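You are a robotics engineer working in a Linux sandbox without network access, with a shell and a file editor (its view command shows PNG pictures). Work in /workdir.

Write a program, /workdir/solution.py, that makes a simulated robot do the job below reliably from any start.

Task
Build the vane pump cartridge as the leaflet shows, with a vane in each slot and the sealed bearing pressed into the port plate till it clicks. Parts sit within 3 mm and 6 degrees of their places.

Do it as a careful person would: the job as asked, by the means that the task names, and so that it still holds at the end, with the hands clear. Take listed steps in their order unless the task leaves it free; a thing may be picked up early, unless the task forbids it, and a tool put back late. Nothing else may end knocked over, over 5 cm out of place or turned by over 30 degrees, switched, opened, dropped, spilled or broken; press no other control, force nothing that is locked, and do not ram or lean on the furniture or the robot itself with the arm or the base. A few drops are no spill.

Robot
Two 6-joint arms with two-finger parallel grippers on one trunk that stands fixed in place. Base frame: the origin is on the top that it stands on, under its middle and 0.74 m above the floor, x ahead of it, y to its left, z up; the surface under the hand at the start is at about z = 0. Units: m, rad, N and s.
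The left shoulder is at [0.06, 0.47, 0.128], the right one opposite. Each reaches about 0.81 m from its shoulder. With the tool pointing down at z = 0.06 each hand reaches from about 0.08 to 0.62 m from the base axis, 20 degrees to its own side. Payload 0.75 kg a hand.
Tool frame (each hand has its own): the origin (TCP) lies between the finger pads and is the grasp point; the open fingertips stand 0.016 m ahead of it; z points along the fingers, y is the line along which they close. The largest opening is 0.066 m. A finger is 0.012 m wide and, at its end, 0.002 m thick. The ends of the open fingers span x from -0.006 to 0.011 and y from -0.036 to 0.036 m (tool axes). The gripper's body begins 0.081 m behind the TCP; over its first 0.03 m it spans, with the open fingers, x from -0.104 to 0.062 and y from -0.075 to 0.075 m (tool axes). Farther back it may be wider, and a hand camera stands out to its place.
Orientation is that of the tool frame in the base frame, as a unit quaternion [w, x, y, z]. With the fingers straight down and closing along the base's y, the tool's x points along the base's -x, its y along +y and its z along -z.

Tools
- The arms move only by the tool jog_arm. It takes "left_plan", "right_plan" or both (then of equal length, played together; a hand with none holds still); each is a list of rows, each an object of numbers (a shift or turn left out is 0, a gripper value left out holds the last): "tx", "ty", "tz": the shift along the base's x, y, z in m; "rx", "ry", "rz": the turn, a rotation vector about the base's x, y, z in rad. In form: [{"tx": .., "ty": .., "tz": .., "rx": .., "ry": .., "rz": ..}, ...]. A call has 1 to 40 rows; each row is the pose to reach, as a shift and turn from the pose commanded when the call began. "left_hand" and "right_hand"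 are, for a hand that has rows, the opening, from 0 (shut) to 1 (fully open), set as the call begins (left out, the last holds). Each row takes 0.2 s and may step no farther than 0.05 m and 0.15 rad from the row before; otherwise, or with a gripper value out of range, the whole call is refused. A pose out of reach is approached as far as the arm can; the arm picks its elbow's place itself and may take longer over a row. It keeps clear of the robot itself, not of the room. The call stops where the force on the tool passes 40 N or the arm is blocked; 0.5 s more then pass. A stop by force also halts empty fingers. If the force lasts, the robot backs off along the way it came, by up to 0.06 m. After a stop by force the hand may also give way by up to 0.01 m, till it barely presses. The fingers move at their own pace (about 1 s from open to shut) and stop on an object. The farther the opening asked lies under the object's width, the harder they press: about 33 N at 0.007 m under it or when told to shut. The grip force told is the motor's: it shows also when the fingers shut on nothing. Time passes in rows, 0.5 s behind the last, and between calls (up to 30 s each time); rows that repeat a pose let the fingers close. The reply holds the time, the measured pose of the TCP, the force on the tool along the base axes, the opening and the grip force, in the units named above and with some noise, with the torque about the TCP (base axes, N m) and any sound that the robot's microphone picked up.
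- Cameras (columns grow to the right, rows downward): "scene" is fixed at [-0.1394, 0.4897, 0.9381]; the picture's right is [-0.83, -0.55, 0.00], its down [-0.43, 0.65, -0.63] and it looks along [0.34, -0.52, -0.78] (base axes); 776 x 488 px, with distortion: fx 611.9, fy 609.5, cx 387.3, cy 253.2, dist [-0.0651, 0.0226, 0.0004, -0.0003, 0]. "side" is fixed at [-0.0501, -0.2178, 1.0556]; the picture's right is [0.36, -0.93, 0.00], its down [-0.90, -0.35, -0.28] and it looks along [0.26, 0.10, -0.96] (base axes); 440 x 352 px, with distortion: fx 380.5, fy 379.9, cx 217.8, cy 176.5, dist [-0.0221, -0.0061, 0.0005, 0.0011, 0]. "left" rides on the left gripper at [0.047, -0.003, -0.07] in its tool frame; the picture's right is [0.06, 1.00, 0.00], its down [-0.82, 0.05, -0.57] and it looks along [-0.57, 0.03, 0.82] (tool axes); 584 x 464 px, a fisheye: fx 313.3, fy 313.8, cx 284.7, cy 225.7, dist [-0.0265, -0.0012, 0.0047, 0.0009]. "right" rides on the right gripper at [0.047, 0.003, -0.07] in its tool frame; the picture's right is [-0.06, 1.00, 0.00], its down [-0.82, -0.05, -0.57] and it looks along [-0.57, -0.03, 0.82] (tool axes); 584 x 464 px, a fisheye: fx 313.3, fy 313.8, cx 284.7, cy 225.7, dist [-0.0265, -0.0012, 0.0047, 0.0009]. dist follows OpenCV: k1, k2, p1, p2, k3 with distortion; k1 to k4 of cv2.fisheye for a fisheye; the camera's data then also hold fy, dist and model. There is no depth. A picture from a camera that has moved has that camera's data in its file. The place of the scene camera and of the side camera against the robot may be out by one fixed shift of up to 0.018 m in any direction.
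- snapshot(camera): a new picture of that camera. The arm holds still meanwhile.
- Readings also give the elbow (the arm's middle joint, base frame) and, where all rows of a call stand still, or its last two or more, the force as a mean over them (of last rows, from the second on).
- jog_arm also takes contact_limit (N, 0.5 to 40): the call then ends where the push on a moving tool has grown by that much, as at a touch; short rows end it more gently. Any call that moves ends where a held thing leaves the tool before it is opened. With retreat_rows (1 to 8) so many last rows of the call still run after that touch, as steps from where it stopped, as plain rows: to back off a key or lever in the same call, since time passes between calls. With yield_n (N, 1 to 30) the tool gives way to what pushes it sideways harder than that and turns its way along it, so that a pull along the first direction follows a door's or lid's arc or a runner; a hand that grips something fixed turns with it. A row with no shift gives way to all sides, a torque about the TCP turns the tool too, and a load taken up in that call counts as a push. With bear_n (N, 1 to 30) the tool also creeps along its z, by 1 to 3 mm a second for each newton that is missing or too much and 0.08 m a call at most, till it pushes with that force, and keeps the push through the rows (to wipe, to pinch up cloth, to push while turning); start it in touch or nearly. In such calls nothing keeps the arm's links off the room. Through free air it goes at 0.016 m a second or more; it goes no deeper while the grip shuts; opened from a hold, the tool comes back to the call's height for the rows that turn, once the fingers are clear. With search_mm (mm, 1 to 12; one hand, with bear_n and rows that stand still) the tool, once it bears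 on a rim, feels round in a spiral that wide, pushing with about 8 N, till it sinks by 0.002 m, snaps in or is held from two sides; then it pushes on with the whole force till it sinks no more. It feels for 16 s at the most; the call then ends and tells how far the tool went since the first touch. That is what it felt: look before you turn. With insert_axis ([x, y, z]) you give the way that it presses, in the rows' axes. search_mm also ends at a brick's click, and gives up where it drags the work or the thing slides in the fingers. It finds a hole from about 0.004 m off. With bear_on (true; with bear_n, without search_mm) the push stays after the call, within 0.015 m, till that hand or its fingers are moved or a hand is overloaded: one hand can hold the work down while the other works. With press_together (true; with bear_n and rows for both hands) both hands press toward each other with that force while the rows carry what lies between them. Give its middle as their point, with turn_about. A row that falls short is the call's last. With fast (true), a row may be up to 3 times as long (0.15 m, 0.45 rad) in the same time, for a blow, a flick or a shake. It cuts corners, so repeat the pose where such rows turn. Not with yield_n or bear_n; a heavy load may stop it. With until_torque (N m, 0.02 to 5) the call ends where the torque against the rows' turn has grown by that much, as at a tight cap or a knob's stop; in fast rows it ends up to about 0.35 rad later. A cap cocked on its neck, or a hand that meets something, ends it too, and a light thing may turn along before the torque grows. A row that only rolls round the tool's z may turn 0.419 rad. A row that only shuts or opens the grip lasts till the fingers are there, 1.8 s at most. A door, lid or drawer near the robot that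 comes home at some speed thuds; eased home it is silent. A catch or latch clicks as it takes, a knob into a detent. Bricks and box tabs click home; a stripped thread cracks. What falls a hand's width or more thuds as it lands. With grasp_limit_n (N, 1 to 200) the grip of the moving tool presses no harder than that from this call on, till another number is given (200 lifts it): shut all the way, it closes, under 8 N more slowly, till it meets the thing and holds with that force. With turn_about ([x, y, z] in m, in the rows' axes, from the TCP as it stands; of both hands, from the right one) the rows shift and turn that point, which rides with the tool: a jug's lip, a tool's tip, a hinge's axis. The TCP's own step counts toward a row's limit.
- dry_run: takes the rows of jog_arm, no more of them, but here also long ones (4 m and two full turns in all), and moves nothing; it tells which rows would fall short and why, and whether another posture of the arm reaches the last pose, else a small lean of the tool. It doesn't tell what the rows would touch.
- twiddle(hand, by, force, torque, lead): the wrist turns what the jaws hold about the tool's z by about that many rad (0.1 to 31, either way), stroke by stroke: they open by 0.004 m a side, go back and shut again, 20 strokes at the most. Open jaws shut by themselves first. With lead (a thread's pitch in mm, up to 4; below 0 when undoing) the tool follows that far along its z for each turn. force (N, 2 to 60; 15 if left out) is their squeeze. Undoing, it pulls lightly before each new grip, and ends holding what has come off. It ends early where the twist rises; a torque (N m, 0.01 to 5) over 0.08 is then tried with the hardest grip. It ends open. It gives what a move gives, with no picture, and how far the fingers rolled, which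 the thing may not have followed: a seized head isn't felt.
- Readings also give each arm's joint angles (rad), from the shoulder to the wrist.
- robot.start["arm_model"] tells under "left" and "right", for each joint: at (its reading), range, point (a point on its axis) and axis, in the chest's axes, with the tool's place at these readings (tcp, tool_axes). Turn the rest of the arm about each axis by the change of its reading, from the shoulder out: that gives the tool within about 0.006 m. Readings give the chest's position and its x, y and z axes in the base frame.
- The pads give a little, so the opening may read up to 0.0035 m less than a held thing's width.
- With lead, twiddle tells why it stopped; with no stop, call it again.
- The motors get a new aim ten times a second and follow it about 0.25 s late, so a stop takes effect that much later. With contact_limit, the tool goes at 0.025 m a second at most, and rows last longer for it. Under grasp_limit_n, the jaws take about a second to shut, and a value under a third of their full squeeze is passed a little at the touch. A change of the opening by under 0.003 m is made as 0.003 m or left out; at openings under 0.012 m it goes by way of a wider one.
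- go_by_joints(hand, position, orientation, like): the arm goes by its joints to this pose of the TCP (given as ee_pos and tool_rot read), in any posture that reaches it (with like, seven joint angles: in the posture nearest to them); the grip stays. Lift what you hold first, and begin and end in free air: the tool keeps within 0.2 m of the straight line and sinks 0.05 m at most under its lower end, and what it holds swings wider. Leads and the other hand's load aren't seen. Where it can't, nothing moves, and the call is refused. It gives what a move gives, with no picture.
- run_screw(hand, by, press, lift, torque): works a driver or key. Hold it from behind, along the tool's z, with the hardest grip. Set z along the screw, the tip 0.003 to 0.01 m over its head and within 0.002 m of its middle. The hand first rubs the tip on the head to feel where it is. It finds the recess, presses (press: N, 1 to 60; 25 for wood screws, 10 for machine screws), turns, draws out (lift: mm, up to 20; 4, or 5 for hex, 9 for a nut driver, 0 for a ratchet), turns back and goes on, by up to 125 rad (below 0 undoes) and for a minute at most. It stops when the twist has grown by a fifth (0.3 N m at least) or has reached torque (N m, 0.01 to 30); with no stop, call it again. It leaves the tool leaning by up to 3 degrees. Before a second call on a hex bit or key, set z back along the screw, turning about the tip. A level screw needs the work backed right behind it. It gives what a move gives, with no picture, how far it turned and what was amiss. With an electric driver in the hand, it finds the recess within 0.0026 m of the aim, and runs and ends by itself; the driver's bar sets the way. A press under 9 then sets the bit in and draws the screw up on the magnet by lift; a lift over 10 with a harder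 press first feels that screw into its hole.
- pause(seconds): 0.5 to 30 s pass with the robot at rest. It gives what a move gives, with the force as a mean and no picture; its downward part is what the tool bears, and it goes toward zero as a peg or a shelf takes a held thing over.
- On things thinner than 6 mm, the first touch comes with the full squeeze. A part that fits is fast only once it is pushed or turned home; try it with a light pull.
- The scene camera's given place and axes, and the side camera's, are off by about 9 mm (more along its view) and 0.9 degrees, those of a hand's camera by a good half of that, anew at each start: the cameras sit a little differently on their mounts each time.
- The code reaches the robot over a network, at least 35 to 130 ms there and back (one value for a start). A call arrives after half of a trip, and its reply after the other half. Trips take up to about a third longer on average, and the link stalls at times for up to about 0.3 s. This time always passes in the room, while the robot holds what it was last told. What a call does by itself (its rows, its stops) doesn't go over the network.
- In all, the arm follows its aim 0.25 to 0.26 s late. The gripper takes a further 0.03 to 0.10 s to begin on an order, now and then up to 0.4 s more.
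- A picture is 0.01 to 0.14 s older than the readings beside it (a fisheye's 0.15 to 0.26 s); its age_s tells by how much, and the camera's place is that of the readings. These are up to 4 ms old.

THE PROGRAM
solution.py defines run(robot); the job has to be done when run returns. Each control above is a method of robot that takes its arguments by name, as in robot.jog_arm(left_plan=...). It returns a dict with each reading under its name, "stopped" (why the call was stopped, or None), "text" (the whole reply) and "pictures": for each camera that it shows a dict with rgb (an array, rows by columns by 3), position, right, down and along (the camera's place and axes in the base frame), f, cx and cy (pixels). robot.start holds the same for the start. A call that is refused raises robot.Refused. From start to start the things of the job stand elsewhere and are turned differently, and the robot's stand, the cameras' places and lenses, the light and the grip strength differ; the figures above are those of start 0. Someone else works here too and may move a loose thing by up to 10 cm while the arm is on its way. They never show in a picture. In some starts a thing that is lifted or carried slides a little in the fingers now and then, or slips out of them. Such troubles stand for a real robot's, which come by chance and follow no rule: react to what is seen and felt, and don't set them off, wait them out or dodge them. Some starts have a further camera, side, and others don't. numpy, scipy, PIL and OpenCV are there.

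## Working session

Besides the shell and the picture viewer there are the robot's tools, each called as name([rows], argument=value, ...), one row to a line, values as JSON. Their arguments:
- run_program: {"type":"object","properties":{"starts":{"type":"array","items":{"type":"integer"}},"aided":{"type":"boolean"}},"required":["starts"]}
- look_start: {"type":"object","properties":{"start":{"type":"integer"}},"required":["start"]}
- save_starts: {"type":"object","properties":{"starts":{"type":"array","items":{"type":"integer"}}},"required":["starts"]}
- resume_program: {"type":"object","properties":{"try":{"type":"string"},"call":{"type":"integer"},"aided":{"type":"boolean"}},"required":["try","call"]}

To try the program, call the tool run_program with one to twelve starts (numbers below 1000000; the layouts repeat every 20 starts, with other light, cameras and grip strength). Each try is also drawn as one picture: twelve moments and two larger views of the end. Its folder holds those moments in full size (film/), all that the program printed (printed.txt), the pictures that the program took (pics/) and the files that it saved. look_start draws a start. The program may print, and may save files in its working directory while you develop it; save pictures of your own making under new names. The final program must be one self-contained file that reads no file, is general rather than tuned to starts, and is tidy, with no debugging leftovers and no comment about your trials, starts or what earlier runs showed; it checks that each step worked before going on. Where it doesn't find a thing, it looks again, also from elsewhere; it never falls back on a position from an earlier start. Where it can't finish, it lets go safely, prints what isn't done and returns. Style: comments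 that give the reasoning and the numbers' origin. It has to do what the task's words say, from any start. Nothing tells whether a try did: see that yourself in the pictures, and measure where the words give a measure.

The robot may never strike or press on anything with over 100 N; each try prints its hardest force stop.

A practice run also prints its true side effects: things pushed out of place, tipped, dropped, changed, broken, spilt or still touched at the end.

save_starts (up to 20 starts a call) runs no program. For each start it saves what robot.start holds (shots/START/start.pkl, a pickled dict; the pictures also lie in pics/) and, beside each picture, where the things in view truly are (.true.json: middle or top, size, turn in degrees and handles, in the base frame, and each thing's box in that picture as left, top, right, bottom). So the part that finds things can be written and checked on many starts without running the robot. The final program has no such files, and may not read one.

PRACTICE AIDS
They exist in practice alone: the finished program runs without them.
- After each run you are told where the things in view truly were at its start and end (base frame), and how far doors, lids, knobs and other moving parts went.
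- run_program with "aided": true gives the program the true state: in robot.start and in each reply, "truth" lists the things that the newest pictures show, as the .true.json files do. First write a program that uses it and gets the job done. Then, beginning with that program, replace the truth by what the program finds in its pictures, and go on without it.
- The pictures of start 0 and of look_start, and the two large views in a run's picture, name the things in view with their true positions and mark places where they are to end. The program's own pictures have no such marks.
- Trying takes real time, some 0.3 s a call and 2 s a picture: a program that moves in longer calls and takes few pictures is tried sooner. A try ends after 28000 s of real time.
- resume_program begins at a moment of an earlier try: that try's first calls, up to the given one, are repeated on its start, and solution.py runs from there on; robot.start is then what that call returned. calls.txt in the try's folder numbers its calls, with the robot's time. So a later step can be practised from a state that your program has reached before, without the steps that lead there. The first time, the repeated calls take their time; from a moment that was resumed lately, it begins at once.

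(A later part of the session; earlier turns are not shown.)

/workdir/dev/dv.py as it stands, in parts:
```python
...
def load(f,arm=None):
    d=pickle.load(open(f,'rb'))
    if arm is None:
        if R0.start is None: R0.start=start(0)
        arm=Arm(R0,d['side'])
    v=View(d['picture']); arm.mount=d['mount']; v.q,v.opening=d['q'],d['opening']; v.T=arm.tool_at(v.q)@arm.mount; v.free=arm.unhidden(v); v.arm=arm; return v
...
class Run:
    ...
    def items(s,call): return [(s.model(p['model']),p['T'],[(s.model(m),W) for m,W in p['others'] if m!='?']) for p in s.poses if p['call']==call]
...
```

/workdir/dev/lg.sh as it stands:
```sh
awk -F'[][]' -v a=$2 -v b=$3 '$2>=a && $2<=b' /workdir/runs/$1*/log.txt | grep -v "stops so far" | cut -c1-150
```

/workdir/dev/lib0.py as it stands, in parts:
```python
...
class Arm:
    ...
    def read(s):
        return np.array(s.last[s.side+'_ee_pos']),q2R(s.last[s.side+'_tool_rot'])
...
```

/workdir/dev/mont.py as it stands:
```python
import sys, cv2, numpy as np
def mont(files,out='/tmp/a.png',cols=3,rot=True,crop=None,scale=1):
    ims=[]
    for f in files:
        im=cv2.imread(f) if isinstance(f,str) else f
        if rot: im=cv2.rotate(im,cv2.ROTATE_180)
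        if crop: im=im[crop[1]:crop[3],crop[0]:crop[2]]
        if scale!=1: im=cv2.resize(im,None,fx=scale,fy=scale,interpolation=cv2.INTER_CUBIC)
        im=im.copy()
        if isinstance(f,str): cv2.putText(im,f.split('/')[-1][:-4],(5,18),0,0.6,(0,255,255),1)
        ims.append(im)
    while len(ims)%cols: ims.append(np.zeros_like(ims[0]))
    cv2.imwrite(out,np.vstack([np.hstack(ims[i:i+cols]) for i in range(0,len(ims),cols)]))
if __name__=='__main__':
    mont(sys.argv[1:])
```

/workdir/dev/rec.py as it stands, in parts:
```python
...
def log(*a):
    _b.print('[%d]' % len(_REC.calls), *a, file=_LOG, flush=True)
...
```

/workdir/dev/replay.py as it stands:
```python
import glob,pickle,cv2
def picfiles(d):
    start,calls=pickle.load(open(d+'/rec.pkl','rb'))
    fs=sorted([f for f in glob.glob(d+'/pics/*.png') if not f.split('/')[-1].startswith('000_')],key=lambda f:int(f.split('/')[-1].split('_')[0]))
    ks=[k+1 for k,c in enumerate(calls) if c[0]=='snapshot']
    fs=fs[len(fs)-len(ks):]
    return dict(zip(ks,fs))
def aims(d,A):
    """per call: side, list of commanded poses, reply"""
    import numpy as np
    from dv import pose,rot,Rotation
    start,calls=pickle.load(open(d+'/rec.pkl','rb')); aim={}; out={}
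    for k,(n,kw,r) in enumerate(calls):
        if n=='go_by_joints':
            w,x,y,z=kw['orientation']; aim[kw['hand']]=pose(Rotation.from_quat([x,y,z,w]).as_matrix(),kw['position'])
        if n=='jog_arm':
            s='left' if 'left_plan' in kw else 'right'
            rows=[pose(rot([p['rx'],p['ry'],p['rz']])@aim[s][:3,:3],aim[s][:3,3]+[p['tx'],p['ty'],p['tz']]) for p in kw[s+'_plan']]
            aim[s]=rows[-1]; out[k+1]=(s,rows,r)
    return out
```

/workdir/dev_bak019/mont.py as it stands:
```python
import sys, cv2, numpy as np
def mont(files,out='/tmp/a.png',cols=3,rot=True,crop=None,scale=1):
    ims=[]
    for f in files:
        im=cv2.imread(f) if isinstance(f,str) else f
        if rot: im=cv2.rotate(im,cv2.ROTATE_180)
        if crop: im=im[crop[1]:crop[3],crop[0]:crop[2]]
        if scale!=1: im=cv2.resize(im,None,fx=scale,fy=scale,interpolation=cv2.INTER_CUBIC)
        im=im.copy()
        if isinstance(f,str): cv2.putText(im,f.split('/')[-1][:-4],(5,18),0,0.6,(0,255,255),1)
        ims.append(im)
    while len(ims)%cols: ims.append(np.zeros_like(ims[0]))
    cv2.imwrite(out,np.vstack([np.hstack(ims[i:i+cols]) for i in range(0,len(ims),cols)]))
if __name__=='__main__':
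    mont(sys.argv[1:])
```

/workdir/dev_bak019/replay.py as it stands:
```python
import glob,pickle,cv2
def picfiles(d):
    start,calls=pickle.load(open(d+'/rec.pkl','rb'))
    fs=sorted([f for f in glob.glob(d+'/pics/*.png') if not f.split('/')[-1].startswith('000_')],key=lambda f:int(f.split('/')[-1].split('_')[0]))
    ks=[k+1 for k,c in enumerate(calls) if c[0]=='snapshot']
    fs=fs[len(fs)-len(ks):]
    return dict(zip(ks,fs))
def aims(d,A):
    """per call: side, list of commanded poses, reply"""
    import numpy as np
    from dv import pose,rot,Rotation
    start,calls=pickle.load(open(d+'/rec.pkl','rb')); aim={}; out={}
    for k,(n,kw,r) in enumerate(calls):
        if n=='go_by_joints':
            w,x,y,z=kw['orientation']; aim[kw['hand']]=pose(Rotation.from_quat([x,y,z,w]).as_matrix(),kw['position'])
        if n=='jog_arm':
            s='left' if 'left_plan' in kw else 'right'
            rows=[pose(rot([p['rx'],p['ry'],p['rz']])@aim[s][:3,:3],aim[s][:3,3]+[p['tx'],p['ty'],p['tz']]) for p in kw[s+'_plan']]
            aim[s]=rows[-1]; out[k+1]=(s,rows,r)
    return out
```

```bash
cd /workdir/dev; sh lg.sh 022_start35 360 376; sh lg.sh 022_start34 243 256; sh lg.sh 022_start24 339 352; python3 see.py 022_start34 245,247,249 3 75 3; cp /tmp/a.png /tmp/b.png;  python3 see.py 022_start24 341,343,345 3 75 3; python3 -c "
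import cv2,numpy as np
cv2.imwrite('/tmp/a.png',np.vstack([cv2.imread('/tmp/b.png'),cv2.imread('/tmp/a.png')]))"
```

```text
[364]   sight fixture 9 score 0.74 n 273 [ 0.51  1.92  1.67 -0.53 -1.57 -0.13] tilt 1.2
[364]   sight port plate 1 score 0.85 n 248 [ 1.51 -0.99 -0.25  0.42 -0.61 -0.93] tilt 1.7
[364]  seated True [ 1.51 -0.99 -0.25  0.42 -0.61 -0.93]
[364] === direct bearing [13.95 14.   10.  ] left lean 20 cost 3.1 [0.23 0.1 ]
[367]   sight bearing 1 score 1.00 n 164 [ 2.13  2.07 -0.94  0.14  0.4  -0.  ] tilt 0.4
[368]   land 0 [-0.88 -0.32  0.14]
[369]   sight bearing 1 score 0.99 n 161 [ 1.87 -1.07  3.65 -0.36 -1.4   0.  ] tilt 1.0
[369]  pick off [ 0.93  0.91  4.05 -0.16 -0.16 -0.03]
[370]   land 1 [0.55 0.08 1.49]
[371]   sight bearing 1 score 0.99 n 160 [ 0.1  -0.14  0.9  -0.01 -0.07  0.  ] tilt 1.1
[371]  pick off [ 0.38 -0.48 -0.48  0.07  0.33  0.17]
[372]  closed 26.4 33.0 [2.0, -5.3, 5.4]
[374]  lifted 26.2 [0.1, -0.2, -5.8]
[375]   held bearing score 0.92 n 138 [ 0.49  4.14 -0.01 -1.61 -0.43 -0.  ] w 26.2
[244]  lifted 3.7 [0.7, -1.7, -5.3]
[245]   held vane score 0.99 n 32 [-0.05  0.05  0.14 -0.26 -0.09  0.13] w 3.7
[247]   held vane score 0.80 n 40 [ 0.36  4.78 -0.29 -1.5   0.63  1.62] w 3.7
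[247]   sight fixture 7 score 0.69 n 716 [-1.48 -0.11  0.27  0.43  0.21 -0.28] tilt 0.8
[247]   rotor ['0.75', '0.74', '0.74'] n 207 [-0.06 -0.2  -0.05 -0.47  0.03 -0.97]
[248]   land 0 [-1.16 -0.94  1.52]
[249]   sight fixture 7 score 0.60 n 505 [ 0.16 -0.05  0.37 -0.19  0.    0.04] tilt 0.6
[249]   rotor ['0.51', '0.52', '0.43'] n 108 [-0.11  0.08  0.07  0.17 -0.09 -1.01]
[249]  seat off [-1.54 -0.14  1.05 -0.35  0.03  0.88]
[250]   land 1 [ 1.37  0.2  -0.54]
[251]   sight fixture 7 score 0.60 n 442 [ 0.24  0.14  1.26 -0.64  0.2   0.05] tilt 0.2
[251]   rotor ['0.53', '0.53', '0.38'] n 81 [ 0.28  0.25 -0.02  0.47 -0.46 -1.16]
[251]  seat off [ 0.56 -0.56 -1.77 -0.02 -0.11  0.93]
[252]   sink 8.0 lag 7.1 [0.88 0.44] [4.2, -4.7, 13.3]
[253]   sink 3.9 lag 11.0 [0.9  0.36] [2.0, -3.3, 17.3]
[253]  at [ 0.17 -0.64 25.3  -0.84 -0.03  0.93]
[254] NOTE jog_arm stopped in row 2 (left hand): it sank and bears again, or is held from two sides; the commanded pose is now the measured one [('the
[255]  felt [-1.26  6.2  10.68 -0.96  0.31  1.29]
[339]  lifted 3.7 [0.4, 0.7, -5.0]
[340]   held vane score 0.99 n 40 [-0.18  0.18  0.41 -0.67  1.44  0.05] w 3.7
[343]   wide 0.53 0.93
[343]   held vane score 0.93 n 35 [ 3.13  0.07  0.96 -1.95 -8.32  0.85] w 3.7
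[343]   sight fixture 8 score 0.74 n 763 [-2.19 -0.68 -0.18  0.03  0.56  0.25] tilt 0.5
[343]   rotor ['0.89', '0.89', '0.87'] n 182 [ 0.18 -0.19 -0.01 -0.28 -0.46  0.17]
[344]   land 0 [ 0.79 -0.43  0.76]
[345]   sight fixture 8 score 0.70 n 548 [ 0.16 -0.53  0.98 -0.14 -0.18  0.23] tilt 0.7
[345]   rotor ['0.68', '0.58', '0.62'] n 99 [-0.15  0.12 -0.01  0.2   0.08  0.55]
[345]  seat off [ 0.91  0.06 -0.21 -0.2  -0.18 -0.73]
[346]   land 1 [ 0.07  0.03 -0.11]
[347]   sight fixture 8 score 0.67 n 501 [-0.33 -0.   -0.01  0.03  0.05 -0.14] tilt 0.6
[347]   rotor ['0.64', '0.64', '0.51'] n 80 [ 0.09 -0.08 -0.03 -0.04 -0.01 -0.83]
[347]  seat off [ 0.27  0.52 -0.05 -0.1  -0.23  1.05]
[348]   sink 8.0 lag 7.8 [ 0.27 -0.46] [-2.6, 6.5, 9.2]
[349]   sink 3.2 lag 10.7 [ 0.27 -0.46] [-0.8, 0.8, 16.1]
[349]  at [ 0.77  0.14 27.44 -0.2  -0.37  0.94]
[350] NOTE jog_arm stopped in row 2 (left hand): it sank and bears again, or is held from two sides; the commanded pose is now the measured one [('the
[351]  felt [ 3.33  0.26 12.28 -0.26 -0.23  0.67]Traceback (most recent call last):
  File "/workdir/dev/see.py", line 10, in <module>
    f=PF[c]
      ~~^^^
KeyError: 341
```

View /tmp/a.png

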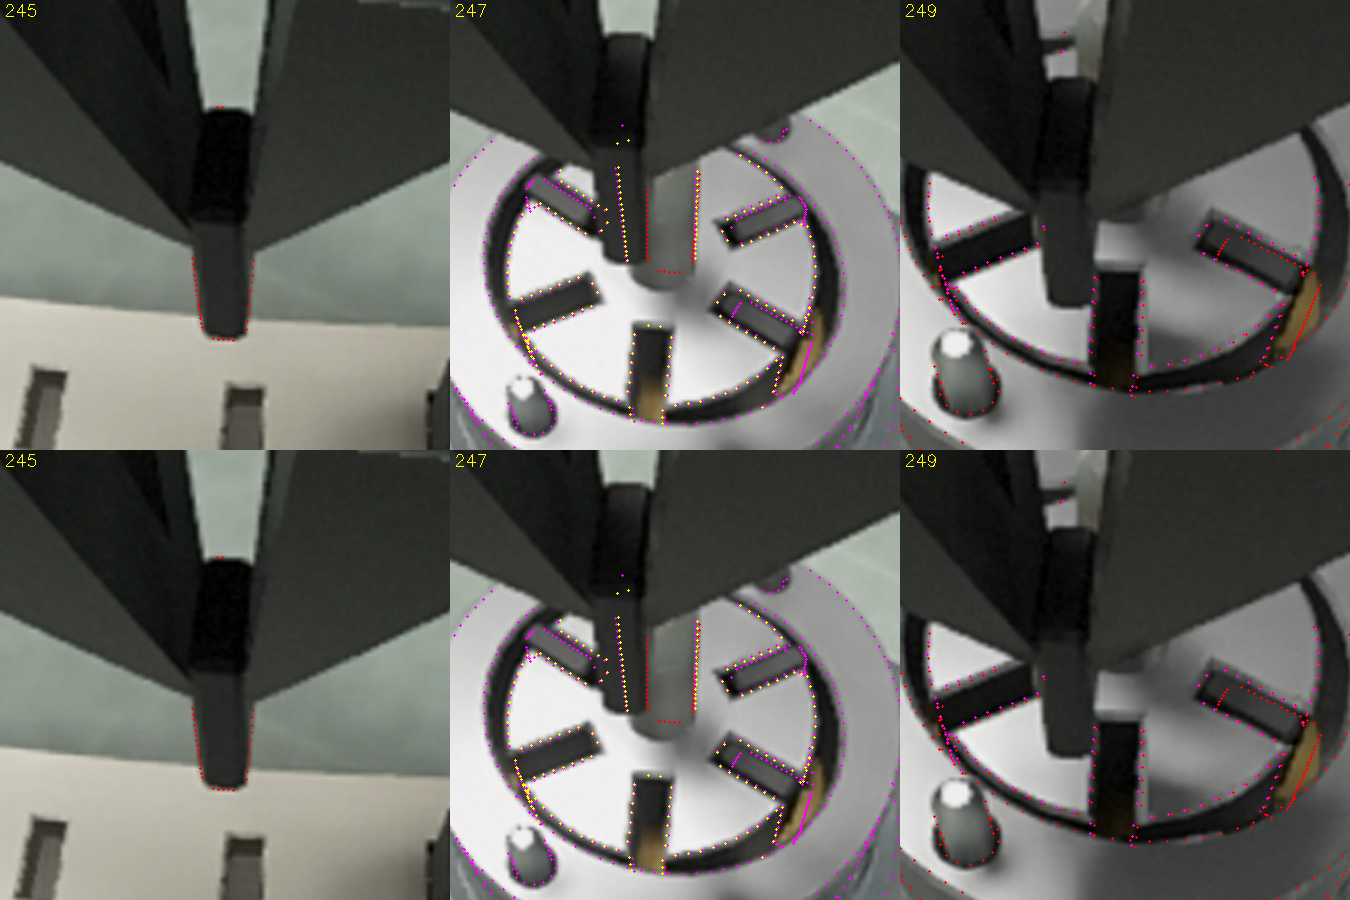

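```bash
cd /workdir/dev; python3 see.py 022_start24 340,343,345 3 75 3; cp /tmp/a.png /tmp/b.png;  python3 see.py 022_start35 369,371,375 3 75 3; python3 -c "
import cv2,numpy as np
cv2.imwrite('/tmp/a.png',np.vstack([cv2.imread('/tmp/b.png'),cv2.imread('/tmp/a.png')]))"
```

```text
(no output)
```

View /tmp/a.png

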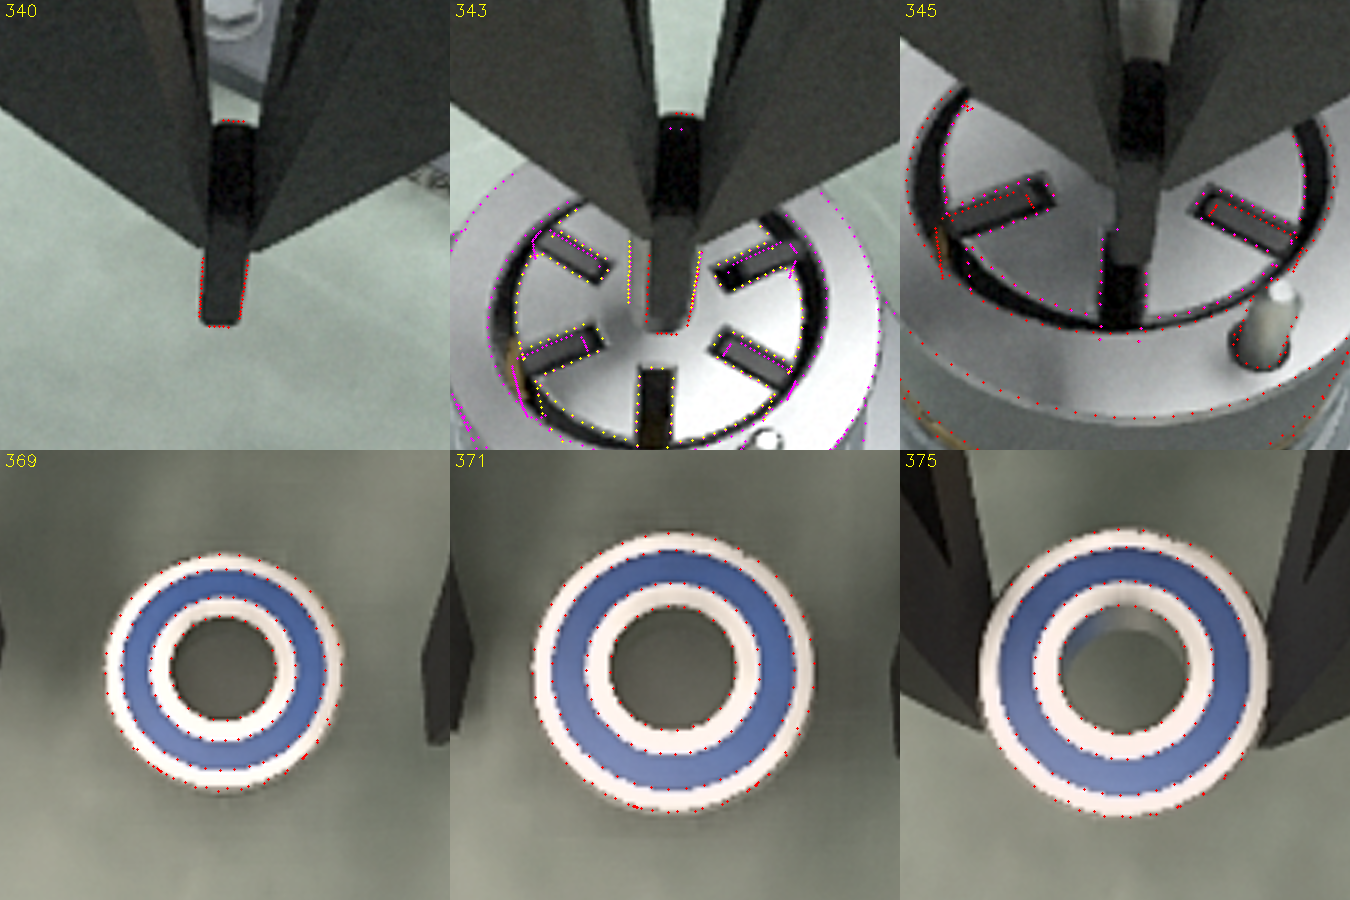

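```bash
cd /workdir/dev; cat > rd.py <<'E'
import pickle,numpy as np,sys,glob
np.set_printoptions(suppress=True,precision=2,linewidth=170)
s,c=pickle.load(open(glob.glob(f'/workdir/runs/{sys.argv[1]}*')[0]+'/rec.pkl','rb'))
for k in range(int(sys.argv[2]),int(sys.argv[3])+1):
    n,kw,r=c[k-1]
    if n=='snapshot' or isinstance(r,str): continue
    sd=kw.get('hand') or ('right' if 'right_plan' in kw else 'left')
    p=kw.get(sd+'_plan'); print(k,sd,n,{a:b for a,b in kw.items() if 'plan' not in a and a not in('position','orientation','like','hand')},p and (len(p),np.array([p[-1][x] for x in('tx','ty','tz')])*1e3), np.array(r[sd+'_ee_pos'])*1e3,r[sd+'_force'],r[sd+'_grip_width'],np.array(r[sd+'_joint angles'])*57.3)
E
python3 rd.py 022_start35 366 375; python3 - <<'E'
import glob,re,numpy as np
for f in sorted(glob.glob('/workdir/runs/02[12]*/log.txt')):
    L=open(f).read().split('\n')
    for i,l in enumerate(L):
        if 'held bearing' in l and 'lifted' in L[i-1]: print(f[14:25],[x for x in L[:i] if '=== direct' in x][-1][40:70],L[i-3][5:60],'|',l[30:])
E
```

```text
366 left jog_arm {} (17, array([  56.14, -156.8 ,   -0.87])) [314.8 -34.4 154.1] [-6.4, 13.1, -3.8] 0.0435 [ 60.8   29.51   0.    64.     7.39  67.38 164.74]
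368 left jog_arm {} (21, array([  10.04,  -46.8 , -117.26])) [323.1 -83.6  40.1] [1.4, -3.1, 3.2] 0.0435 [ 62.4   45.32   0.    58.22   7.91  57.41 165.14]
370 left jog_arm {} (21, array([  0.67,   2.08, -18.72])) [324.4 -81.2  22.9] [-0.1, -2.1, 3.7] 0.0435 [ 62.29  45.61   0.    61.02   7.91  53.69 164.62]
372 left jog_arm {'left_hand': 0.0} (7, array([0., 0., 0.])) [320.4 -82.9  20.2] [2.0, -5.3, 5.4] 0.0264 [ 62.63  45.78   0.    61.08   8.19  53.58 164.51]
373 left jog_arm {} (6, array([ 1.91, -3.8 , 45.08])) [321.4 -81.6  42.2] [-0.9, -1.7, -6.4] 0.0262 [ 62.63  44.58   0.    59.02   7.39  57.41 165.2 ]
374 left jog_arm {} (6, array([-1.47,  1.56, 30.92])) [321.5 -81.3  73.1] [0.1, -0.2, -5.8] 0.0262 [ 62.63  42.92   0.    55.98   7.11  62.   166.  ]
021_start21 .  ] right lean 20 cost 2.9 [0   pick off [-0.62 -0.56 -1.09 -0.1  -0.09 -0.18] | 0 n 142 [ 0.66 -0.26  0.55 -0.09  1.71 -0.  ] w 26.6
021_start22 .  ] left lean 0 cost 2.0 [0.2   pick off [-1.18  0.89  0.07  0.05 -0.16 -0.07] | 9 n 137 [-0.77  0.75  0.37 -0.82  0.4   0.  ] w 26.4
021_start24 .  ] left lean -10 cost 2.2 [0  NOTE jog_arm None [('stops so far', '1, the hardest at | 1 n 132 [ 1.03 -0.81  0.3  -0.14  0.11  0.  ] w 26.3
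021_start26 .  ] left lean 0 cost 2.1 [0.2   pick off [ 0.33 -0.9   0.4   0.13  0.04 -0.05] | 8 n 131 [-0.35 -0.62  0.05  0.48 -0.55  0.  ] w 26.6
021_start27 .  ] right lean 20 cost 2.9 [0   pick off [-0.89 -0.69 -0.29  0.06 -0.19 -0.25] | 8 n 138 [ 0.72 -0.12 -0.12 -0.32  0.94 -0.  ] w 26.7
021_start31 .  ] right lean 0 cost 2.0 [ 0   pick off [-2.87 -3.26  0.3   0.06 -0.1   0.57] | 5 n 141 [-0.03 -3.05  0.01  0.35 -0.03 -0.  ] w 26.9
022_start22 .  ] left lean 0 cost 2.0 [0.2   pick off [-0.77  0.28  0.65 -0.12 -0.29  0.02] | 8 n 135 [-0.48  0.66  0.02 -0.18 -0.87  0.  ] w 26.7
022_start24 .  ] left lean -10 cost 2.2 [0   pick off [-0.25 -0.54 -0.96 -0.02 -0.07 -0.06] | 3 n 132 [ 0.23  0.07  0.17 -0.09 -0.23  0.  ] w 26.3
022_start28 .  ] right lean 20 cost 2.9 [0   pick off [ 0.71  0.16  0.74 -0.23  0.22  0.04] | 9 n 143 [ 0.15 -0.39 -0.31 -1.38  0.62  0.  ] w 26.5
022_start30 .  ] right lean 20 cost 2.9 [0   pick off [-0.68 -0.71  1.07  0.07 -0.18  0.  ] | 5 n 139 [ 0.22 -0.24  0.03  0.47  0.24 -0.  ] w 26.4
022_start32 .  ] left lean 0 cost 2.0 [0.2   pick off [ 0.4   0.62 -0.83  0.07  0.01 -0.15] | 9 n 134 [ 0.02  1.48  0.2  -0.21 -0.43 -0.  ] w 26.5
022_start33 .  ] right lean 10 cost 2.4 [0   pick off [ 0.77  0.53  0.9  -0.03 -0.17 -0.02] | 4 n 136 [-0.51  0.12  0.19 -0.29 -1.21 -0.  ] w 26.9
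022_start34 .  ] right lean 20 cost 2.9 [0   pick off [-0.74 -0.16  1.65 -0.08  0.01 -0.34] | 2 n 139 [-0.12  0.    0.21 -0.68  0.5  -0.  ] w 26.2
022_start35 .  ] left lean 20 cost 3.1 [0.   pick off [ 0.38 -0.48 -0.48  0.07  0.33  0.17] | 2 n 138 [ 0.49  4.14 -0.01 -1.61 -0.43 -0.  ] w 26.2
```

```bash
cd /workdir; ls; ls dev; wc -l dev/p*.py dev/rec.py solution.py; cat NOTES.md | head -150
```

```text
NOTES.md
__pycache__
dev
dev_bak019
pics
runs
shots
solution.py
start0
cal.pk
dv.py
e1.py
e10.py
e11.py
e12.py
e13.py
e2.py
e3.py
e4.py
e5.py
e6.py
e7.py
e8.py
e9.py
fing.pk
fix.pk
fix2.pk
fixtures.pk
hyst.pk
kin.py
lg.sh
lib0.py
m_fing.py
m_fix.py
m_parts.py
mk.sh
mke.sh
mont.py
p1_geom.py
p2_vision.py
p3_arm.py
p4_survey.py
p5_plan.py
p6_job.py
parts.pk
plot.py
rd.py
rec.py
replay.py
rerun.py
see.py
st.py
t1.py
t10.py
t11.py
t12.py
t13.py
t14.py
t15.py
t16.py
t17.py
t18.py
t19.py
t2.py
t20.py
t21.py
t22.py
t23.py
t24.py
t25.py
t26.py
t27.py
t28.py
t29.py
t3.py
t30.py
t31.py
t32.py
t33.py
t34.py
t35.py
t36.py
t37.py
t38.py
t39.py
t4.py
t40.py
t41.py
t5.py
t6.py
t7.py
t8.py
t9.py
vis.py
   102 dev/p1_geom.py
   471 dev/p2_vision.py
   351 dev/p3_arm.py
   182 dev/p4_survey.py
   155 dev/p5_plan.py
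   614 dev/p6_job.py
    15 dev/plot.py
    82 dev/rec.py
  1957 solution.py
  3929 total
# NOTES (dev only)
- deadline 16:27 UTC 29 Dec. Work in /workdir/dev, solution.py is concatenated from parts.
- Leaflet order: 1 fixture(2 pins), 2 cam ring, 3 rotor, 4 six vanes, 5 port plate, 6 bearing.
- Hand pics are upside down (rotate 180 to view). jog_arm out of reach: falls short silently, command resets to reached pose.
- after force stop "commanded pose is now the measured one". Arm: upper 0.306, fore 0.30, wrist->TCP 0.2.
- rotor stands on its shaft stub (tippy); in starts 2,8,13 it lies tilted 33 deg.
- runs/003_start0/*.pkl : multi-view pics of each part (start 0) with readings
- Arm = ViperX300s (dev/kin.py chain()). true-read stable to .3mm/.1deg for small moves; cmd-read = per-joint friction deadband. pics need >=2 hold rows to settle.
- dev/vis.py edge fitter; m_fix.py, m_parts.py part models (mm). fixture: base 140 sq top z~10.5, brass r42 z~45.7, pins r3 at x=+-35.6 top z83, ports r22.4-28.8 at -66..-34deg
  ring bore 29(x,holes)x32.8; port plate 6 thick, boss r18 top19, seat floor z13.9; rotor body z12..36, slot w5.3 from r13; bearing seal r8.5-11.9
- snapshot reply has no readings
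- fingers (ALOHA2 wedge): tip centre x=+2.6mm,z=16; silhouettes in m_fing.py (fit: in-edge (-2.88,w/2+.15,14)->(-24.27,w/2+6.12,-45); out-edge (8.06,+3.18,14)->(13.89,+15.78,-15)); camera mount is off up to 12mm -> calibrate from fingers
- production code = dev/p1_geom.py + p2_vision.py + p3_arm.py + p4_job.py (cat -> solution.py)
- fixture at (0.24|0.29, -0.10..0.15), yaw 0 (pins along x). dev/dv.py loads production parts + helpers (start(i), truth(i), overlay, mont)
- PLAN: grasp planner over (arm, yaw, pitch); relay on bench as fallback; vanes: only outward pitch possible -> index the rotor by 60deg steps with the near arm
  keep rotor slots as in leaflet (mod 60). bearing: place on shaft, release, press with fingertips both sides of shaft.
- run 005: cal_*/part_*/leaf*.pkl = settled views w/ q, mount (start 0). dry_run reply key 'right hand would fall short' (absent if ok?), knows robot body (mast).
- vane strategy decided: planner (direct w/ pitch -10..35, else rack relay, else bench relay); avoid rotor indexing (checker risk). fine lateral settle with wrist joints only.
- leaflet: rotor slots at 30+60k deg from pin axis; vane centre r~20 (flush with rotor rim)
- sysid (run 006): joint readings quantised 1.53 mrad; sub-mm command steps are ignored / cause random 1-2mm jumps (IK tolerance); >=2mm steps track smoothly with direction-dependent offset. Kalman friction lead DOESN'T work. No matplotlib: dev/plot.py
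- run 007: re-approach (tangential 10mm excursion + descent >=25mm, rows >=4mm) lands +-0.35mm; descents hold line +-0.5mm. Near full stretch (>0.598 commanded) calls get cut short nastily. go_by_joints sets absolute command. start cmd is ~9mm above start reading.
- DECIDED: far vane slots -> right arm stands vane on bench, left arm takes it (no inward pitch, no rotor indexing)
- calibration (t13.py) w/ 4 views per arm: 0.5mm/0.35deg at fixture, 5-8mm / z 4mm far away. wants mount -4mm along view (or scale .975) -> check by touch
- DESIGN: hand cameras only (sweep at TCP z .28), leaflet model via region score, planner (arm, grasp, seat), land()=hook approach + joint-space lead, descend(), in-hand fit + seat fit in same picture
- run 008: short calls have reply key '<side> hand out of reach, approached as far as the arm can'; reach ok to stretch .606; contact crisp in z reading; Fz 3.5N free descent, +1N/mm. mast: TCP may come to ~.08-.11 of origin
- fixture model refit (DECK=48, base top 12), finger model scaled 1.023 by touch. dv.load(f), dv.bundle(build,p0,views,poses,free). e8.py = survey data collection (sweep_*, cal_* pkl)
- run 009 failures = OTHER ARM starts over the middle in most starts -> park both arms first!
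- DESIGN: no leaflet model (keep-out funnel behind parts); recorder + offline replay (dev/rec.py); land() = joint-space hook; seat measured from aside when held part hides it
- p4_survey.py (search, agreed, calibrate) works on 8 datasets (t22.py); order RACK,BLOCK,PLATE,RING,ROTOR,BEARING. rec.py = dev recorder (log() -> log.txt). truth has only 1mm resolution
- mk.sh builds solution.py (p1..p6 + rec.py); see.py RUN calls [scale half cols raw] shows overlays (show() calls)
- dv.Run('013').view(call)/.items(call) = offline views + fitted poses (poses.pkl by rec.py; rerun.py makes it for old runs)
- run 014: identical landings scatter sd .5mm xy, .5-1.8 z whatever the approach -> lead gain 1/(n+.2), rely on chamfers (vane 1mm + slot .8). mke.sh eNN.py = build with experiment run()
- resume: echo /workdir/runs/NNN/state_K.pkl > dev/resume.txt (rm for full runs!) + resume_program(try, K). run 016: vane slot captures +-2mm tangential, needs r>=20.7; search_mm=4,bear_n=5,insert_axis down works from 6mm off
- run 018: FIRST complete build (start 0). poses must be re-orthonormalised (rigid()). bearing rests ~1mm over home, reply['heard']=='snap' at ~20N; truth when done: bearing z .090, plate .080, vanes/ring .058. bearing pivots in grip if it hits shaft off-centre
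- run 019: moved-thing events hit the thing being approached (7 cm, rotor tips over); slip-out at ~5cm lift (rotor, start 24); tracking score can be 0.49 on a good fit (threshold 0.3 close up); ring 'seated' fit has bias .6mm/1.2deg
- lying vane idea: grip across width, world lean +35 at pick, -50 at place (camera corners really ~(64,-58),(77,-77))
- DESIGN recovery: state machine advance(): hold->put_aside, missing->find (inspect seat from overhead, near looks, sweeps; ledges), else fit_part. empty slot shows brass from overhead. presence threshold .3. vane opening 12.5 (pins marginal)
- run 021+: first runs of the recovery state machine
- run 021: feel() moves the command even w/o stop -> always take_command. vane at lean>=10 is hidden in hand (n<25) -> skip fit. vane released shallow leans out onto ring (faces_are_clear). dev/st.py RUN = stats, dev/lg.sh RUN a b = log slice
```

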